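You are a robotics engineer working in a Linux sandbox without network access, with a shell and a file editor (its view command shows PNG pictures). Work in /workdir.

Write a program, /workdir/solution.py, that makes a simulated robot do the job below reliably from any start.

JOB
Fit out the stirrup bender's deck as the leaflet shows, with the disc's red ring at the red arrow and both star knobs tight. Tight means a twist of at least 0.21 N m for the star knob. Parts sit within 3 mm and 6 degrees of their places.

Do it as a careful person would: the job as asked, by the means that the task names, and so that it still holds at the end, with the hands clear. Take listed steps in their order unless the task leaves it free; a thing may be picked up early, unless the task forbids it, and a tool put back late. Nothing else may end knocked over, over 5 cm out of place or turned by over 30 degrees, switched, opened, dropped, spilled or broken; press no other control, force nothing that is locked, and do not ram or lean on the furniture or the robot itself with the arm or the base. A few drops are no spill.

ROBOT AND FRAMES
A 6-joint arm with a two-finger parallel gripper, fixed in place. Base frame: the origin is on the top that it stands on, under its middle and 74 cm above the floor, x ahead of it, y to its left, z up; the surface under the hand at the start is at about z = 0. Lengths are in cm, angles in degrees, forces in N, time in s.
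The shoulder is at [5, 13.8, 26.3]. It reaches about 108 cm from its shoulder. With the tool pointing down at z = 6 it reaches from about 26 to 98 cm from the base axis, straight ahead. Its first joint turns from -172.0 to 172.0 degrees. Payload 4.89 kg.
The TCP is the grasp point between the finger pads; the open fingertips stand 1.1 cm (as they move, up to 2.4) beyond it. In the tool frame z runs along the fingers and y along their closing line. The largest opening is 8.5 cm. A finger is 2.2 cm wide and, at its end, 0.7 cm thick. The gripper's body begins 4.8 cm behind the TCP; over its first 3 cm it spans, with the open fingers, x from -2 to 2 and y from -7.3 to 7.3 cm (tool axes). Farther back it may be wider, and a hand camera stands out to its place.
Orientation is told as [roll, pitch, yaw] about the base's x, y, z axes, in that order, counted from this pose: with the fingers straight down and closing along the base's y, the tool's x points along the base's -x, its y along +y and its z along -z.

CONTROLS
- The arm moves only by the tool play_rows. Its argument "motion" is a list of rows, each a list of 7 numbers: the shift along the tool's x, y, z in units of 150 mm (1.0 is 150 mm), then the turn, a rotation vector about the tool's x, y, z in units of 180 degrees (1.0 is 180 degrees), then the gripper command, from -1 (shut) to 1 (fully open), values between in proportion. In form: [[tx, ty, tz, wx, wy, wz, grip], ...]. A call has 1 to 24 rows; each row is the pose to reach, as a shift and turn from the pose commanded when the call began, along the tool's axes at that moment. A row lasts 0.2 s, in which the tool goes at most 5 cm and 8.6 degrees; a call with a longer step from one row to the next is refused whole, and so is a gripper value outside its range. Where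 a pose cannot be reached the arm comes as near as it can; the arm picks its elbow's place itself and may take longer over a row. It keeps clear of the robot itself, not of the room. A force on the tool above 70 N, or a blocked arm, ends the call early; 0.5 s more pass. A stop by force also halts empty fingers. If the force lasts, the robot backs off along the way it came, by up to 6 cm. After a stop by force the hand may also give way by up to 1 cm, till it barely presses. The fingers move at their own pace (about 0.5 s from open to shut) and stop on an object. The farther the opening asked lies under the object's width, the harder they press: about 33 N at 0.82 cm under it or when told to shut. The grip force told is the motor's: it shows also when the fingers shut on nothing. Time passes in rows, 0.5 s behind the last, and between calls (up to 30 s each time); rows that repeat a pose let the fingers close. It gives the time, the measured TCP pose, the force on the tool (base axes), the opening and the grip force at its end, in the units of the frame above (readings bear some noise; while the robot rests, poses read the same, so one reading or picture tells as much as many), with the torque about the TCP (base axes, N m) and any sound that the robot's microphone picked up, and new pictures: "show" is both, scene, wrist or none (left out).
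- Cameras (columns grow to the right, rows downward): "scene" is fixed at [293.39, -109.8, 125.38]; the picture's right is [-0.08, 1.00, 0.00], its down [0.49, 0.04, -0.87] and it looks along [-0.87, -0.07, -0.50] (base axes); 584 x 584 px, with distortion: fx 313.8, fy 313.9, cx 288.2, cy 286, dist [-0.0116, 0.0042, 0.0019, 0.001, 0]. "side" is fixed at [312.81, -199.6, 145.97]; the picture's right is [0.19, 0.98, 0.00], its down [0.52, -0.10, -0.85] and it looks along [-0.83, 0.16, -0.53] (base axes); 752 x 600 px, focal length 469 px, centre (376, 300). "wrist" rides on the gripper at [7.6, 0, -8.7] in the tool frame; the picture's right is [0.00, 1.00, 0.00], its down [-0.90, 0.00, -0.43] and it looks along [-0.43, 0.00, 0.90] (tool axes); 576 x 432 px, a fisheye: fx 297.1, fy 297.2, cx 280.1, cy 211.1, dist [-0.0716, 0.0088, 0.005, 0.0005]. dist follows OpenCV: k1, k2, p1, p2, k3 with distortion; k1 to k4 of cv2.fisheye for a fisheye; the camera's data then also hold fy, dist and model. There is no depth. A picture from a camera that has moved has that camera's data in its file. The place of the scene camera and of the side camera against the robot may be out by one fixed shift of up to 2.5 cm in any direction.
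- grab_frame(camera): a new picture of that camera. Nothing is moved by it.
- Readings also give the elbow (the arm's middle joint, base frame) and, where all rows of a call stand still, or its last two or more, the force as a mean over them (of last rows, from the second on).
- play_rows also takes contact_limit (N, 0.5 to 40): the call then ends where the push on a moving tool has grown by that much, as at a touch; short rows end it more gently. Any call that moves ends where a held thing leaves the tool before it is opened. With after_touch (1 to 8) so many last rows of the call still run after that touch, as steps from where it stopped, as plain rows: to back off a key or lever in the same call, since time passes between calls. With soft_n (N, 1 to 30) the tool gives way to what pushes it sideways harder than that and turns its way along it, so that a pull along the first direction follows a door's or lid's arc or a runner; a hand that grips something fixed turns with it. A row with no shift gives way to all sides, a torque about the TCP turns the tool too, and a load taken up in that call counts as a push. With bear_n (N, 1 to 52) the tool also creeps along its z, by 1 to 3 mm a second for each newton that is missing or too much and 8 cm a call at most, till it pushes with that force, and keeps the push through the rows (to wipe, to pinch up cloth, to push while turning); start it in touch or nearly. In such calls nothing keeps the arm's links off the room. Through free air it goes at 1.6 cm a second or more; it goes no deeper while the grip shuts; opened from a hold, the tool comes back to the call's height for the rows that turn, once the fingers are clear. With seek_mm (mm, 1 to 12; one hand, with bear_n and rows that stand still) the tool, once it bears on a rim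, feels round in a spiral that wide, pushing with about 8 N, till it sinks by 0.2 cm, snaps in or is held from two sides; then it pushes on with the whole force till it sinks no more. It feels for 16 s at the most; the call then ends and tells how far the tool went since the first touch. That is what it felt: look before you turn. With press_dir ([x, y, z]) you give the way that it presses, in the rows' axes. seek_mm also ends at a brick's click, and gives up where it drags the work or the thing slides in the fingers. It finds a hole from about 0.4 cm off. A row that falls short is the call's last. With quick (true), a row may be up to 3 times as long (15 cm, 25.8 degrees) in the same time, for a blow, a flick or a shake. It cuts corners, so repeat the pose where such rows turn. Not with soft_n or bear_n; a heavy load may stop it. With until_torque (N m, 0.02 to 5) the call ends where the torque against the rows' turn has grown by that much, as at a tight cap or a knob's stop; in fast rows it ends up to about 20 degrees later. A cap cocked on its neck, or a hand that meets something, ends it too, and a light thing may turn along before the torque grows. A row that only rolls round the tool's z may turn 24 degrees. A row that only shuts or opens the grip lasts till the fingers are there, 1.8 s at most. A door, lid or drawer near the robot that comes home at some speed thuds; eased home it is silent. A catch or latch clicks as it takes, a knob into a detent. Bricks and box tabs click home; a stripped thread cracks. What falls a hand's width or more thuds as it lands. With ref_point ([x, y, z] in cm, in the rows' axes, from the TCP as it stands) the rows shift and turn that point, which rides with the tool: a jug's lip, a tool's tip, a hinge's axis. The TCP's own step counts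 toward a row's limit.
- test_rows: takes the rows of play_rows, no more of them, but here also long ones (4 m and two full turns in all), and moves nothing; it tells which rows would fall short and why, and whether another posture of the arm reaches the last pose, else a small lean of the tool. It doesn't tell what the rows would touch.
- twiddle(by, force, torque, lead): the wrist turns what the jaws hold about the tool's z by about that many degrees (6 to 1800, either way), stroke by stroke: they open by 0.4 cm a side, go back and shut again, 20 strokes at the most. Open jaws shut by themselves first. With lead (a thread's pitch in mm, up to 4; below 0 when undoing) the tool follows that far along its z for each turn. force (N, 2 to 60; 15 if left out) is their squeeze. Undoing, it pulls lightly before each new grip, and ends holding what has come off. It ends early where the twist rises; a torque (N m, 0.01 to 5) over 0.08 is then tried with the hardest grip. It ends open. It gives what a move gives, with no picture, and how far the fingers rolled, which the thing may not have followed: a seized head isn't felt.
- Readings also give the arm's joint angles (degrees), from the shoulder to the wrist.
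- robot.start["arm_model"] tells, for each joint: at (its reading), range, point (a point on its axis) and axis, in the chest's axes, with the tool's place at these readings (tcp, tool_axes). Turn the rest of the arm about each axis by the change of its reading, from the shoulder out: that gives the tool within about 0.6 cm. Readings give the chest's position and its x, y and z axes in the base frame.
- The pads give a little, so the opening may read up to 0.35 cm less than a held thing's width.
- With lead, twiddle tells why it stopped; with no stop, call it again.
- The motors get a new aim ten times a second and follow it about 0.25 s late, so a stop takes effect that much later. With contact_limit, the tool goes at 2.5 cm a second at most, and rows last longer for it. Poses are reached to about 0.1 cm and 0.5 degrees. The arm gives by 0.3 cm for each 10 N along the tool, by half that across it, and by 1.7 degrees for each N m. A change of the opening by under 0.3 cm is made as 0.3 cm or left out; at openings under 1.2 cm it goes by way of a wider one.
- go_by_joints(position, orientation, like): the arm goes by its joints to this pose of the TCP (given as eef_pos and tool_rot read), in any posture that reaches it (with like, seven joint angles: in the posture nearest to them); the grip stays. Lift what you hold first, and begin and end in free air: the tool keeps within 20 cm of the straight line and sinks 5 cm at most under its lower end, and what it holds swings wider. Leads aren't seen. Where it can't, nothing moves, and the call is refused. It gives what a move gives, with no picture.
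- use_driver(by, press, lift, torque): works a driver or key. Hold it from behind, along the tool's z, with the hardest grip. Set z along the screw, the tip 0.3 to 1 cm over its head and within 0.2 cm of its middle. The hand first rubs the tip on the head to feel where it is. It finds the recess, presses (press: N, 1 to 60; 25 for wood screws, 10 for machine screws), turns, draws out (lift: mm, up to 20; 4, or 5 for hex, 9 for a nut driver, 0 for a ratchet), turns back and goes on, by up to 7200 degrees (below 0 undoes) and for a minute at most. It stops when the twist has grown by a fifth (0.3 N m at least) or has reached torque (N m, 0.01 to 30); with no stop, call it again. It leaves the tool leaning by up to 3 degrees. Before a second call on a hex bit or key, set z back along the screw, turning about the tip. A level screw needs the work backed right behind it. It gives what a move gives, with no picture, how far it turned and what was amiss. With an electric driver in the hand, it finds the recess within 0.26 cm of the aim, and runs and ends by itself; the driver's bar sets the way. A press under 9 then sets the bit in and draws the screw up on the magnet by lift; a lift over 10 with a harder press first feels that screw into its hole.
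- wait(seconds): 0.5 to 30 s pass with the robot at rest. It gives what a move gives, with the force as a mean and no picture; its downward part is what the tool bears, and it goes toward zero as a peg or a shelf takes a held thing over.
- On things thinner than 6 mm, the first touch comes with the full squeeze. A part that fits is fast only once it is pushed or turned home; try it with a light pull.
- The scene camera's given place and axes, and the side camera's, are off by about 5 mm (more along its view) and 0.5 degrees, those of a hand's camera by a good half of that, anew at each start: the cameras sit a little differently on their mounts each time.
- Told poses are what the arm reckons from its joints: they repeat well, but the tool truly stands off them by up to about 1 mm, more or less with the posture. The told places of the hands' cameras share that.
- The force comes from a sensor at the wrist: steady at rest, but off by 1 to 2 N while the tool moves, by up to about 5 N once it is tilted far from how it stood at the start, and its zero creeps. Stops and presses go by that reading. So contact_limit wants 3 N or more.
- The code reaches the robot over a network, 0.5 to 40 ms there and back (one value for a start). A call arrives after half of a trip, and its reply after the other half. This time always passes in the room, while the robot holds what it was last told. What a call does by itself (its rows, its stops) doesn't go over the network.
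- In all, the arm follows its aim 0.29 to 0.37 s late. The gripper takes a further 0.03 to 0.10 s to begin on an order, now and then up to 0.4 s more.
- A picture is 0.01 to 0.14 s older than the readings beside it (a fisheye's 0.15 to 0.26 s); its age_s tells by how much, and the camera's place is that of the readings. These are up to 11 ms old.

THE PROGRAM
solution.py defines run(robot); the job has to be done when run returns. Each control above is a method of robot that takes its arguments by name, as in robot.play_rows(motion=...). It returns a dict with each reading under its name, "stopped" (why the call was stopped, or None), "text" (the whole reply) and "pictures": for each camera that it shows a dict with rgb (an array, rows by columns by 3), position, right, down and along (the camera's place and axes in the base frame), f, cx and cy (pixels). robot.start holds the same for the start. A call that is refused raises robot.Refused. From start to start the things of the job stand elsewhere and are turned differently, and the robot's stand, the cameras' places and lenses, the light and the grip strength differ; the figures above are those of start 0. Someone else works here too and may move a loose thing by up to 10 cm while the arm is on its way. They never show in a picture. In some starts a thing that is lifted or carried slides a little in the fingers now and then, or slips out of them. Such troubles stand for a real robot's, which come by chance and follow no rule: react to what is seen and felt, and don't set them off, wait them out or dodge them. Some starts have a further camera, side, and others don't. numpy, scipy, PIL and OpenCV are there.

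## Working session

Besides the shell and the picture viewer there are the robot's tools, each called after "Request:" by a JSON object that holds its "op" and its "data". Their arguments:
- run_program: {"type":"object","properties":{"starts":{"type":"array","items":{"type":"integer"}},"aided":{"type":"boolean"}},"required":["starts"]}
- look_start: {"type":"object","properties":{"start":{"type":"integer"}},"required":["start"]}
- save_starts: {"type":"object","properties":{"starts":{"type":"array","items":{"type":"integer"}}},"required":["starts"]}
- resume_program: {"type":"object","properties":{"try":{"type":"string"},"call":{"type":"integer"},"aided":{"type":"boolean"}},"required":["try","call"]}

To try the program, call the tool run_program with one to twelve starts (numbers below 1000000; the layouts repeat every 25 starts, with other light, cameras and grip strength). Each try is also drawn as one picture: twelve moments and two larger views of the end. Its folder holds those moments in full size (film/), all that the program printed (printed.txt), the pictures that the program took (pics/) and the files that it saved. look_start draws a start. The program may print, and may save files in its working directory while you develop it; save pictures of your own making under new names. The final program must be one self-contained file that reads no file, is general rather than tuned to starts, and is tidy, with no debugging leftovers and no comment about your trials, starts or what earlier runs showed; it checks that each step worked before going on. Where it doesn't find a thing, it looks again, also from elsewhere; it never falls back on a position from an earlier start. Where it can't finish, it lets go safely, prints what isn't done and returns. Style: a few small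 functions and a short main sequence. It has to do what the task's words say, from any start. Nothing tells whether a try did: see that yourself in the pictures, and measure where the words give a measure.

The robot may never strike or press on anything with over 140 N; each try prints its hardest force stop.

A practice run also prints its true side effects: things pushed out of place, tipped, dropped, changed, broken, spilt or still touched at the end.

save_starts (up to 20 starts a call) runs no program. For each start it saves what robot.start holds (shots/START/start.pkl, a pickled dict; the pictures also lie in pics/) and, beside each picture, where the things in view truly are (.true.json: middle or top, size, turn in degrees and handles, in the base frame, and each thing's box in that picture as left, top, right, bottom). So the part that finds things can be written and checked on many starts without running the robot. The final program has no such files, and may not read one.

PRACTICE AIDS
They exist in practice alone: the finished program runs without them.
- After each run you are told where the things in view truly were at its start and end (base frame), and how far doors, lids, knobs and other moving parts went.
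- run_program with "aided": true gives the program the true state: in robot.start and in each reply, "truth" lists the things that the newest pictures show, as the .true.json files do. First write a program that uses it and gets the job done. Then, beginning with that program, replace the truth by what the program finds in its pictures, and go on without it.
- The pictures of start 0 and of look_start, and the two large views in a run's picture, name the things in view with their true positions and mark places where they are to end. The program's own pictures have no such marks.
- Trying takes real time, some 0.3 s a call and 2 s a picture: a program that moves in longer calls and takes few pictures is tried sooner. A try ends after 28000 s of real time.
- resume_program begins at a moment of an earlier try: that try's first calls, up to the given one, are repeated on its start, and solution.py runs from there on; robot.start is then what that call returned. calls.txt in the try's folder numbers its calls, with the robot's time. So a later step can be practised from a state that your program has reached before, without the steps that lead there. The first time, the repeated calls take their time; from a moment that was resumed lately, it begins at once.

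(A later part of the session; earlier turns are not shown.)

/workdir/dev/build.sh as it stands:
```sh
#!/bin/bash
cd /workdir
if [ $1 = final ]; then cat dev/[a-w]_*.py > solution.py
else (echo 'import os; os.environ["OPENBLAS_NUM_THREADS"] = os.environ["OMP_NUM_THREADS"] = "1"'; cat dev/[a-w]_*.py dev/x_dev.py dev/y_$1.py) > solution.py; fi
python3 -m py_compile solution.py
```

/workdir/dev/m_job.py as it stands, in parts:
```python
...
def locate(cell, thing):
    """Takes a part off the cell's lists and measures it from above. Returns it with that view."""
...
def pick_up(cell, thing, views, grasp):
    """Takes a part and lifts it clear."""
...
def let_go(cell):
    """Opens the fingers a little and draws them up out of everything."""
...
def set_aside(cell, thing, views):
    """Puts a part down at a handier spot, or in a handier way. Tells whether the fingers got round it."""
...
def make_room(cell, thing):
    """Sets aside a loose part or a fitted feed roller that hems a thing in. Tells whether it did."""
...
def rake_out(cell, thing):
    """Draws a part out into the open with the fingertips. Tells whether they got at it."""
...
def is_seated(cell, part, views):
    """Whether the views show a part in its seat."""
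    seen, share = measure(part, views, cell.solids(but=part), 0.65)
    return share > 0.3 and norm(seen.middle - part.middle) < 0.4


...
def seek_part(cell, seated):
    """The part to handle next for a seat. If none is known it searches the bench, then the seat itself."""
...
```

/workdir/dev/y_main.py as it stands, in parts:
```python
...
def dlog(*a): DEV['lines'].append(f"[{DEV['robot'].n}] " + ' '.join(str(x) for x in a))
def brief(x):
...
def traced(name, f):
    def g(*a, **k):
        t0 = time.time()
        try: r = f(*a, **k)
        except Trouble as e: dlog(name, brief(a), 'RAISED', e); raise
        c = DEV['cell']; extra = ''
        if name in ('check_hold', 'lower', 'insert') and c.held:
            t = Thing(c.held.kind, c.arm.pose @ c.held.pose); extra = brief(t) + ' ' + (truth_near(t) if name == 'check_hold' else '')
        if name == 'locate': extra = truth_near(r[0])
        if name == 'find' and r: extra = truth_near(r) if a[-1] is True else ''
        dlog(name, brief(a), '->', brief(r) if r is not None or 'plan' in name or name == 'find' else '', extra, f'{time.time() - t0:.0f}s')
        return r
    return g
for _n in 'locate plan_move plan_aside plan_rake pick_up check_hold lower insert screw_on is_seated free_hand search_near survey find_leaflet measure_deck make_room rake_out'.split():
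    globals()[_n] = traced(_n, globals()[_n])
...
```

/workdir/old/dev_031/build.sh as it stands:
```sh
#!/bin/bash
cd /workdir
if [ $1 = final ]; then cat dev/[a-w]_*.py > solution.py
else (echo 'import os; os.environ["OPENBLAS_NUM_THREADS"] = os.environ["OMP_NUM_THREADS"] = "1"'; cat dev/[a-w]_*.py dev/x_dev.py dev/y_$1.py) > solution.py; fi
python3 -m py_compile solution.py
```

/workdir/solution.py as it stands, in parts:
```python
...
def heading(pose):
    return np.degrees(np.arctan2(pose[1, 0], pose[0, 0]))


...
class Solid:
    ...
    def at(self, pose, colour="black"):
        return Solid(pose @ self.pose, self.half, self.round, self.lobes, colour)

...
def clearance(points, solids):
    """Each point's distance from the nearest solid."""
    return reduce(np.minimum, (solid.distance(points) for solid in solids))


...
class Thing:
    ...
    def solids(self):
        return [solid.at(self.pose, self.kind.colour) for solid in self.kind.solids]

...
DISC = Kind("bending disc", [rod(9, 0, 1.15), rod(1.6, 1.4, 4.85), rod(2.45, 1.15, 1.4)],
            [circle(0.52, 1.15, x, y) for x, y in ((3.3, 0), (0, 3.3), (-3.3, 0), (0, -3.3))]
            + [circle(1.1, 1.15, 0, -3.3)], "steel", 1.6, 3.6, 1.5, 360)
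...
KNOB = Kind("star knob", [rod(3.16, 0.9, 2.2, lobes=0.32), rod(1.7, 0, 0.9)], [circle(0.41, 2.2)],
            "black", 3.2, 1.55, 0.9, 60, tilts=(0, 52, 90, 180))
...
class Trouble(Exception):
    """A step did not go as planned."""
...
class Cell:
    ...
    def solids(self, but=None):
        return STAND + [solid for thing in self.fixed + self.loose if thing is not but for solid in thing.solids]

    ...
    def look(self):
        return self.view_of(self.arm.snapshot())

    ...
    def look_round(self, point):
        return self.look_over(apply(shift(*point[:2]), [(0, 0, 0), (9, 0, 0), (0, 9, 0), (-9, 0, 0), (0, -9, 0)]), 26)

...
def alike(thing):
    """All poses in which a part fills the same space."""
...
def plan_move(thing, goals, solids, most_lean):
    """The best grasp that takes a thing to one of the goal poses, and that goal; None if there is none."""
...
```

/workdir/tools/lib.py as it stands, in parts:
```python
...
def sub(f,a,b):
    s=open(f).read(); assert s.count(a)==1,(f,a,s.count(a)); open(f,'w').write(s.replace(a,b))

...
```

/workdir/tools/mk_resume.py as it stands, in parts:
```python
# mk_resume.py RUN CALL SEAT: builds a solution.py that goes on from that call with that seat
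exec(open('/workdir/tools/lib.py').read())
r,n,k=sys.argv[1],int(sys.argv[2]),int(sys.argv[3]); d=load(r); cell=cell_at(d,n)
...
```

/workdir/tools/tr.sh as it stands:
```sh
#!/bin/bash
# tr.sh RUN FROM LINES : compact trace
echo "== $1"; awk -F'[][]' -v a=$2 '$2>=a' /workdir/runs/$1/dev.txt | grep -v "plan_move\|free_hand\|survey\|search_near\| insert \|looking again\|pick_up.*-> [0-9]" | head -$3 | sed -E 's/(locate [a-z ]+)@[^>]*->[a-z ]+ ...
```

```bash
cd /workdir; tools/tr.sh 036_start221 0 60 | grep -v "check_hold\|is_seated\|locate" | head -24; python3 tools/mk_resume.py 030_start215 1106 11
```

```text
== 036_start221
[4] plan_aside @[ 0.79 22.65 0.7 ]t90 -> None
[4] plan_aside @[-1.74 19.76 2.29]t0 -> grasp(l0 w0.9 c0)
[7] plan_aside @[-1.79 19.73 2.29]t0 -> grasp(l0 w0.9 c0)
[25] lower -> @[ 14.07 -20.96 2.28]t0
[44] find  True -> @[ 14.03 -20.92 2.3 ]t0 true-est [ 0.07 -0.02 0.1 ] tilt 0
[44] make_room @[ 0.79 22.65 0.7 ]t90 -> True
[47] plan_aside @[ 0.77 22.65 0.7 ]t90 -> grasp(l40 w4.2 c66)
[65] lower -> @[ 24.54 -15.72 0.71]t90
[84] find  True -> @[ 24.61 -15.67 0.7 ]t90 true-est [-0.03 -0.1 0. ] tilt 90
[87] plan_aside @[ 24.61 -15.65 0.7 ]t90 -> grasp(l50 w1.4 c9)
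[105] lower -> @[ 23.98 -13.02 2.83]t1
[124] find  True -> @[ 24.05 -12.99 2.85]t0 true-est [-0.05 -0.04 0.1 ] tilt 0
[141] lower 1.50 RAISED stopped in row 6: the held thing left the tool; the commanded pose is now the measured one
[158] find  True -> @[ 21.54 -15.06 0.7 ]t90 true-est [-0.01 -0.07 0. ] tilt 90
[161] plan_aside @[ 21.57 -15.04 0.7 ]t90 -> grasp(l50 w1.4 c9)
[179] lower -> @[ 24.03 -13.03 2.88]t0
[198] find  True -> @[ 24.06 -13.02 2.85]t0 true-est [ 0.04 -0.01 0.1 ] tilt 0
[219] lower 1.50 -> @[0.02 6.41 4.34]t0
```

Request:
{"op": "resume_program", "data": {"try": "030_start215", "call": 1106, "aided": true}}

```text
start 215: the program ran to its end; ended at 2323 s after 104 calls; force stops 0; side effects: none; picture: runs/037_start215/film.png
truly, at the start (base frame, cm): thrust washer middle [19.3, 37.8, 1.4], turned 20.0 degrees; bending disc middle [23.6, 21.6, 2.5], turned 54.0 degrees; centre sleeve middle [33.9, 41.1, 1.3], turned 40.0 degrees; angle stop peg middle [61.2, 11.6, 2.2], turned 154.0 degrees; small pin bar middle [10.1, 47.6, 0.8], turned 161.0 degrees; collar pin middle [55.8, 46.8, 2.4], turned 122.0 degrees; pin roller middle [53.8, 11.7, 1.3], turned -72.0 degrees; feed roller middle [70.2, 41.1, 1.8], turned 83.0 degrees; small pin bar middle [26.5, 39.0, 0.8], turned 1.0 degrees; collar pin middle [88.4, 42.8, 2.4], turned -84.0 degrees; pin roller middle [49.2, 44.8, 1.3], turned 137.0 degrees; feed roller middle [70.8, 46.1, 1.8], turned 83.0 degrees; star knob middle [68.8, 8.2, 1.1], turned 171.0 degrees; star knob middle [84.7, 10.7, 1.1], turned 121.0 degrees; pin holder middle [71.0, 30.5, 0.8], turned 0.0 degrees; roller rest middle [70.5, 43.5, 1.0], turned -7.0 degrees
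truly, at the end (base frame, cm): bending disc middle [44.0, 27.5, 5.9], turned 1.0 degrees; centre sleeve middle [44.0, 27.5, 6.1], turned 8.0 degrees; angle stop peg middle [44.0, 33.9, 3.7], turned -132.0 degrees; small pin bar middle [36.4, 27.5, 3.8], turned 180.0 degrees; collar pin middle [44.1, 24.2, 5.9], turned 57.0 degrees; pin roller middle [53.8, 11.7, 1.3], turned -72.0 degrees; feed roller middle [30.3, 27.5, 3.6], turned 180.0 degrees; small pin bar middle [51.6, 27.5, 3.8], turned 0.0 degrees; collar pin middle [36.4, 24.2, 5.9], turned -155.0 degrees; pin roller middle [50.6, 47.1, 1.3], turned 136.0 degrees; feed roller middle [50.2, 44.6, 1.0], turned 61.0 degrees; star knob middle [36.4, 33.7, 5.7], turned -164.0 degrees; star knob middle [51.6, 33.7, 5.7], turned 32.0 degrees; pin holder middle [71.0, 30.6, 0.8], turned 0.0 degrees; roller rest middle [70.5, 43.5, 1.0], turned -7.0 degrees; washer rest middle [19.4, 37.8, 0.6], turned 20.0 degrees
['feed roller']
174s 104 calls
VERDICT [('feed roller', 18.9)] 0.2
```

```bash
cd /workdir && tools/tr.sh 037_start215 0 60 | grep -v "check_hold\|is_seated\|locate" | head -24; python3 tools/mk_resume.py 030_start216 1110 9
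```

```text
== 037_start215
[4] plan_aside @[5.68 0.82 3.68]t94 -> None
[4] make_room @[5.68 0.82 3.68]t94 -> False
[4] plan_rake @[5.68 0.82 3.68]t94 0.10 0.11 ->
[29] find  True -> @[ 5.37 -8.11 3.67]t94 true-est [ 0.16 0.11 -0.07] tilt 99
[29] rake_out @[5.68 0.82 3.68]t94 -> True
[32] plan_aside @[ 5.55 -8.1 3.67]t94 -> grasp(l54 w0.9 c10)
[50] lower -> @[ 7.98 -29. 2.44]t0
[69] find  True -> @[ 7.93 -28.98 2.29]t0 true-est [0.17 0.07 0.1 ] tilt 0
[90] lower 1.20 -> @[-7.6 -3.27 5.78]t0
```

Request:
{"op": "resume_program", "data": {"try": "030_start216", "call": 1110, "aided": true}}

```text
start 216: the program ran to its end; ended at 2456 s after 301 calls; force stops 0; side effects: none; picture: runs/038_start216/film.png
truly, at the start (base frame, cm): thrust washer middle [26.3, 28.4, 1.4], turned -35.0 degrees; bending disc middle [38.1, 12.2, 2.5], turned 55.0 degrees; angle stop peg middle [94.6, 28.9, 2.2], turned -83.0 degrees; small pin bar middle [15.5, 27.6, 0.8], turned -36.0 degrees; collar pin middle [45.6, 40.7, 2.4], turned -80.0 degrees; feed roller middle [79.1, 39.5, 1.8], turned 98.0 degrees; small pin bar middle [24.4, 53.0, 0.8], turned 60.0 degrees; pin roller middle [88.9, 41.6, 1.3], turned -80.0 degrees; feed roller middle [78.4, 44.5, 1.8], turned 98.0 degrees; star knob middle [80.5, 2.0, 1.1], turned 36.0 degrees
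truly, at the end (base frame, cm): bending disc middle [54.0, 27.5, 5.9], turned 2.0 degrees; centre sleeve middle [54.0, 27.5, 6.1], turned -21.0 degrees; angle stop peg middle [54.0, 33.9, 3.7], turned -179.0 degrees; small pin bar middle [61.6, 27.5, 3.8], turned 0.0 degrees; collar pin middle [45.6, 40.7, 2.4], turned -80.0 degrees; pin roller middle [93.7, 20.3, 1.3], turned -29.0 degrees; feed roller middle [67.7, 27.5, 3.6], turned -180.0 degrees; small pin bar middle [46.4, 27.5, 3.8], turned -180.0 degrees; feed roller middle [40.3, 27.5, 3.6], turned -180.0 degrees; star knob middle [46.4, 33.7, 5.7], turned 154.0 degrees; star knob middle [69.8, 50.3, 1.6], turned -135.0 degrees; pin holder middle [81.0, 30.5, 0.8], turned 0.0 degrees; roller rest middle [78.8, 41.9, 1.0], turned 8.0 degrees
centre sleeve: the fingers met something on the way to the centre sleeve; looking again
centre sleeve: the fingers met something on the way to the centre sleeve; looking again
centre sleeve: the fingers met something on the way to the centre sleeve; looking again
centre sleeve: stopped in row 13: the held thing left the tool; the commanded pose is now the measured one; looking again
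['star knob']
848s 301 calls
VERDICT [('star knob', 15.24)] 0.11
```

```bash
cd /workdir && tools/tr.sh 038_start216 0 60 | grep -v "check_hold\|is_seated\|locate" | head -24
```

```text
== 038_start216
[4] plan_aside @[-4.56 3.78 4.48]t90 -> grasp(l42 w3.0 c6)
[11] pick_up @[-4.56 3.78 4.48]t90 grasp(l42 w3.0 c6) RAISED the fingers met something on the way to the 
[29] find  True -> @[-4.57 3.81 4.48]t90 true-est [-0.07 0.01 0.02] tilt 90
[32] plan_aside @[-4.57 3.79 4.48]t90 -> None
[32] make_room @[-4.57 3.79 4.48]t90 -> False
[32] plan_rake @[-4.57 3.79 4.48]t90 1.50 -0.02 ->
[57] find  True -> @[-4.24 4.49 4.48]t90 true-est [-0.01 0.03 0.02] tilt 90
[57] rake_out @[-4.57 3.79 4.48]t90 -> True
[60] plan_aside @[-4.21 4.52 4.48]t90 -> grasp(l42 w3.0 c60)
[67] pick_up @[-4.21 4.52 4.48]t90 grasp(l42 w3.0 c60) RAISED the fingers met something on the way to the 
[85] find  True -> @[-4.26 4.42 4.48]t90 true-est [-0.08 0. 0.03] tilt 90
[88] plan_aside @[-4.24 4.42 4.48]t90 -> None
[88] make_room @[-4.24 4.42 4.48]t90 -> False
[88] plan_rake @[-4.24 4.42 4.48]t90 1.50 -0.02 ->
[114] find  True -> @[-4.16 4.86 4.49]t90 true-est [-0.08 0.07 0.02] tilt 90
[114] rake_out @[-4.24 4.42 4.48]t90 -> True
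[117] plan_aside @[-4.14 4.84 4.49]t90 -> None
[117] make_room @[-4.14 4.84 4.49]t90 -> False
[117] plan_rake @[-4.14 4.84 4.49]t90 1.50 -0.02 ->
[143] find  True -> @[-4.09 5.14 4.48]t90 true-est [-0.05 -0.01 0.02] tilt 90
[143] rake_out @[-4.14 4.84 4.49]t90 -> True
[146] plan_aside @[-4.08 5.13 4.48]t90 -> None
[146] make_room @[-4.08 5.13 4.48]t90 -> False
```

```bash
cd /workdir; tools/tr.sh 038_start216 146 60 | grep -v "check_hold\|is_seated\|locate\|make_room" | head -16; awk 'length>120' dev/[a-w]_*.py; dev/build.sh main; echo "del SEATS[2:]" >> solution.py
```

```text
== 038_start216
[146] plan_aside @[-4.08 5.13 4.48]t90 -> None
[146] plan_rake @[-4.08 5.13 4.48]t90 1.50 -0.02 ->
[172] find  True -> @[-3.97 5.88 4.45]t90 true-est [-0.07 0.04 0.06] tilt 90
[172] rake_out @[-4.08 5.13 4.48]t90 -> True
[175] plan_aside @[-3.98 5.87 4.45]t90 -> grasp(l45 w3.0 c35)
[182] pick_up @[-3.98 5.87 4.45]t90 grasp(l45 w3.0 c35) RAISED the fingers met something on the way to the 
[200] find  True -> @[-3.98 5.87 4.44]t90 true-est [-0.06 0.05 0.07] tilt 90
[203] plan_aside @[-3.98 5.87 4.44]t90 -> None
[203] plan_rake @[-3.98 5.87 4.44]t90 1.50 -0.02 ->
[229] find  True -> @[-3.86 6.57 4.48]t90 true-est [0.02 0.06 0.02] tilt 90
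[229] rake_out @[-3.98 5.87 4.44]t90 -> True
[232] plan_aside @[-3.84 6.58 4.48]t90 -> grasp(l45 w2.5 c127)
[246] lower RAISED stopped in row 13: the held thing left the tool; the commanded pose is now the measured one
[265] find  True -> @[ 10.73 -27.46 1.27]t0 true-est [-0.06 -0.01 0.03] tilt 180
[287] lower 3.60 -> @[-0.01 -0.02 6.06]t0
```

Request:
{"op": "resume_program", "data": {"try": "031_start305", "call": 83, "aided": true}}

```text
start 305: the program ran to its end; ended at 817 s after 426 calls; force stops 0; side effects: none; picture: runs/039_start305/film.png
truly, at the start (base frame, cm): thrust washer middle [25.8, 22.5, 1.4], turned -29.0 degrees; bending disc middle [23.5, 9.0, 2.5], turned 46.0 degrees; centre sleeve middle [19.3, 24.6, 1.3], turned 4.0 degrees; angle stop peg middle [36.8, 6.4, 2.2], turned 34.0 degrees; small pin bar middle [10.1, 35.5, 0.8], turned -99.0 degrees; collar pin middle [62.4, 7.9, 2.4], turned -29.0 degrees; pin roller middle [81.6, -3.4, 1.3], turned 29.0 degrees; feed roller middle [76.4, 29.5, 1.8], turned 81.0 degrees; small pin bar middle [5.9, 15.4, 0.8], turned -73.0 degrees; collar pin middle [89.1, 33.7, 2.4], turned -121.0 degrees; pin roller middle [65.6, 13.0, 1.3], turned 41.0 degrees; feed roller middle [77.2, 34.5, 1.8], turned 81.0 degrees; star knob middle [71.8, -1.0, 1.1], turned -23.0 degrees; star knob middle [81.1, 13.2, 1.1], turned 101.0 degrees
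truly, at the end (base frame, cm): thrust washer middle [49.0, 17.5, 3.2], turned -73.0 degrees; bending disc middle [23.5, 9.0, 2.5], turned 46.0 degrees; angle stop peg middle [36.8, 6.4, 2.2], turned 34.0 degrees; small pin bar middle [10.1, 35.5, 0.8], turned -99.0 degrees; collar pin middle [62.4, 7.9, 2.4], turned -29.0 degrees; feed roller middle [76.4, 29.5, 1.8], turned 81.0 degrees; small pin bar middle [5.9, 15.4, 0.8], turned -73.0 degrees; collar pin middle [89.1, 33.7, 2.4], turned -121.0 degrees; pin roller middle [65.6, 13.0, 1.3], turned 41.0 degrees; feed roller middle [77.2, 34.5, 1.8], turned 81.0 degrees; star knob middle [71.8, -1.0, 1.1], turned -23.0 degrees; star knob middle [81.1, 13.2, 1.1], turned 101.0 degrees; pin holder middle [76.0, 20.5, 0.8], turned 0.0 degrees; roller rest middle [76.8, 31.9, 1.0], turned -9.0 degrees; bending deck leaflet middle [44.6, 48.9, 13.3], turned -3.0 degrees
thrust washer: the fingers missed the thrust washer; looking again
thrust washer: the fingers cannot get at the thrust washer; looking again
thrust washer: the fingers cannot get at the thrust washer; looking again
thrust washer: the fingers cannot get at the thrust washer; looking again
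thrust washer: the fingers cannot get at the thrust washer; looking again
thrust washer: the fingers cannot get at the thrust washer; looking again
thrust washer: the fingers cannot get at the thrust washer; looking again
thrust washer: the fingers cannot get at the thrust washer; looking again
thrust washer: the fingers cannot get at the thrust washer; looking again
thrust washer: the fingers cannot get at the thrust washer; looking again
thrust washer: the fingers cannot get at the thrust washer; looking again
thrust washer: the fingers cannot get at the thrust washer; looking again
Stopped: the thrust washer could not be fitted. Not fitted: thrust washer, bending disc
663s 426 calls
VERDICT [('bending disc', 27.04)] 0.09
```

```bash
cd /workdir && grep -i "washer@\|thrust\|survey" runs/039_start305/dev.txt | cut -c1-150 | head -30
```

```text
[62] find thrust washer False -> None 1s
[92] find thrust washer False -> None 2s
[113] find thrust washer False -> None 2s
[113] survey -> 112s
[145] find thrust washer True -> None 10s
[175] find thrust washer True -> None 12s
[196] find thrust washer True -> None 13s
[196] survey -> 120s
[212] find thrust washer True -> None 8s
[212] search_near thrust washer@[-0. -0. 3.18]t0 -> 28s
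[215] locate thrust washer@[-0.39 -0.01 4.05]t26 -> thrust washer@[-0.36 -0.03 4.05]t26 true-est [-0.03 0.11 0.05] tilt 23 5s
[215] plan_move thrust washer@[-0.36 -0.03 4.05]t26 -> grasp(l26 w4.6 c0) 1s
[224] pick_up thrust washer@[-0.36 -0.03 4.05]t26 grasp(l26 w4.6 c0) RAISED the fingers missed the thrust washer
[243] find thrust washer True -> None 8s
[243] search_near thrust washer@[-0.39 -0.01 4.05]t26 -> 22s
[246] locate thrust washer@[ 0.04 -0.09 3.15]t3 -> thrust washer@[ 0.07 -0.04 3.15]t3 true-est [-0.05 0.13 0.05] tilt 0 6s
[246] plan_move thrust washer@[ 0.07 -0.04 3.15]t3 -> None 1s
[246] plan_move thrust washer@[ 0.07 -0.04 3.15]t3 -> None 1s
[246] plan_move thrust washer@[ 0.07 -0.04 3.15]t3 -> None 1s
[246] plan_move thrust washer@[ 0.07 -0.04 3.15]t3 -> None 1s
[246] plan_aside thrust washer@[ 0.07 -0.04 3.15]t3 -> None 4s
[246] make_room thrust washer@[ 0.07 -0.04 3.15]t3 -> False 0s
[246] plan_rake thrust washer@[ 0.07 -0.04 3.15]t3 1.50 -0.00 -> None 0s
[246] rake_out thrust washer@[ 0.07 -0.04 3.15]t3 -> False 0s
[261] find thrust washer True -> None 7s
[261] search_near thrust washer@[ 0.04 -0.09 3.15]t3 -> 22s
[264] locate thrust washer@[ 0.08 -0.06 3.17]t5 -> thrust washer@[ 0.06 -0.04 3.17]t5 true-est [-0.04 0.13 0.03] tilt 0 5s
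[264] plan_move thrust washer@[ 0.06 -0.04 3.17]t5 -> None 1s
[264] plan_move thrust washer@[ 0.06 -0.04 3.17]t5 -> None 1s
[264] plan_move thrust washer@[ 0.06 -0.04 3.17]t5 -> None 1s
```

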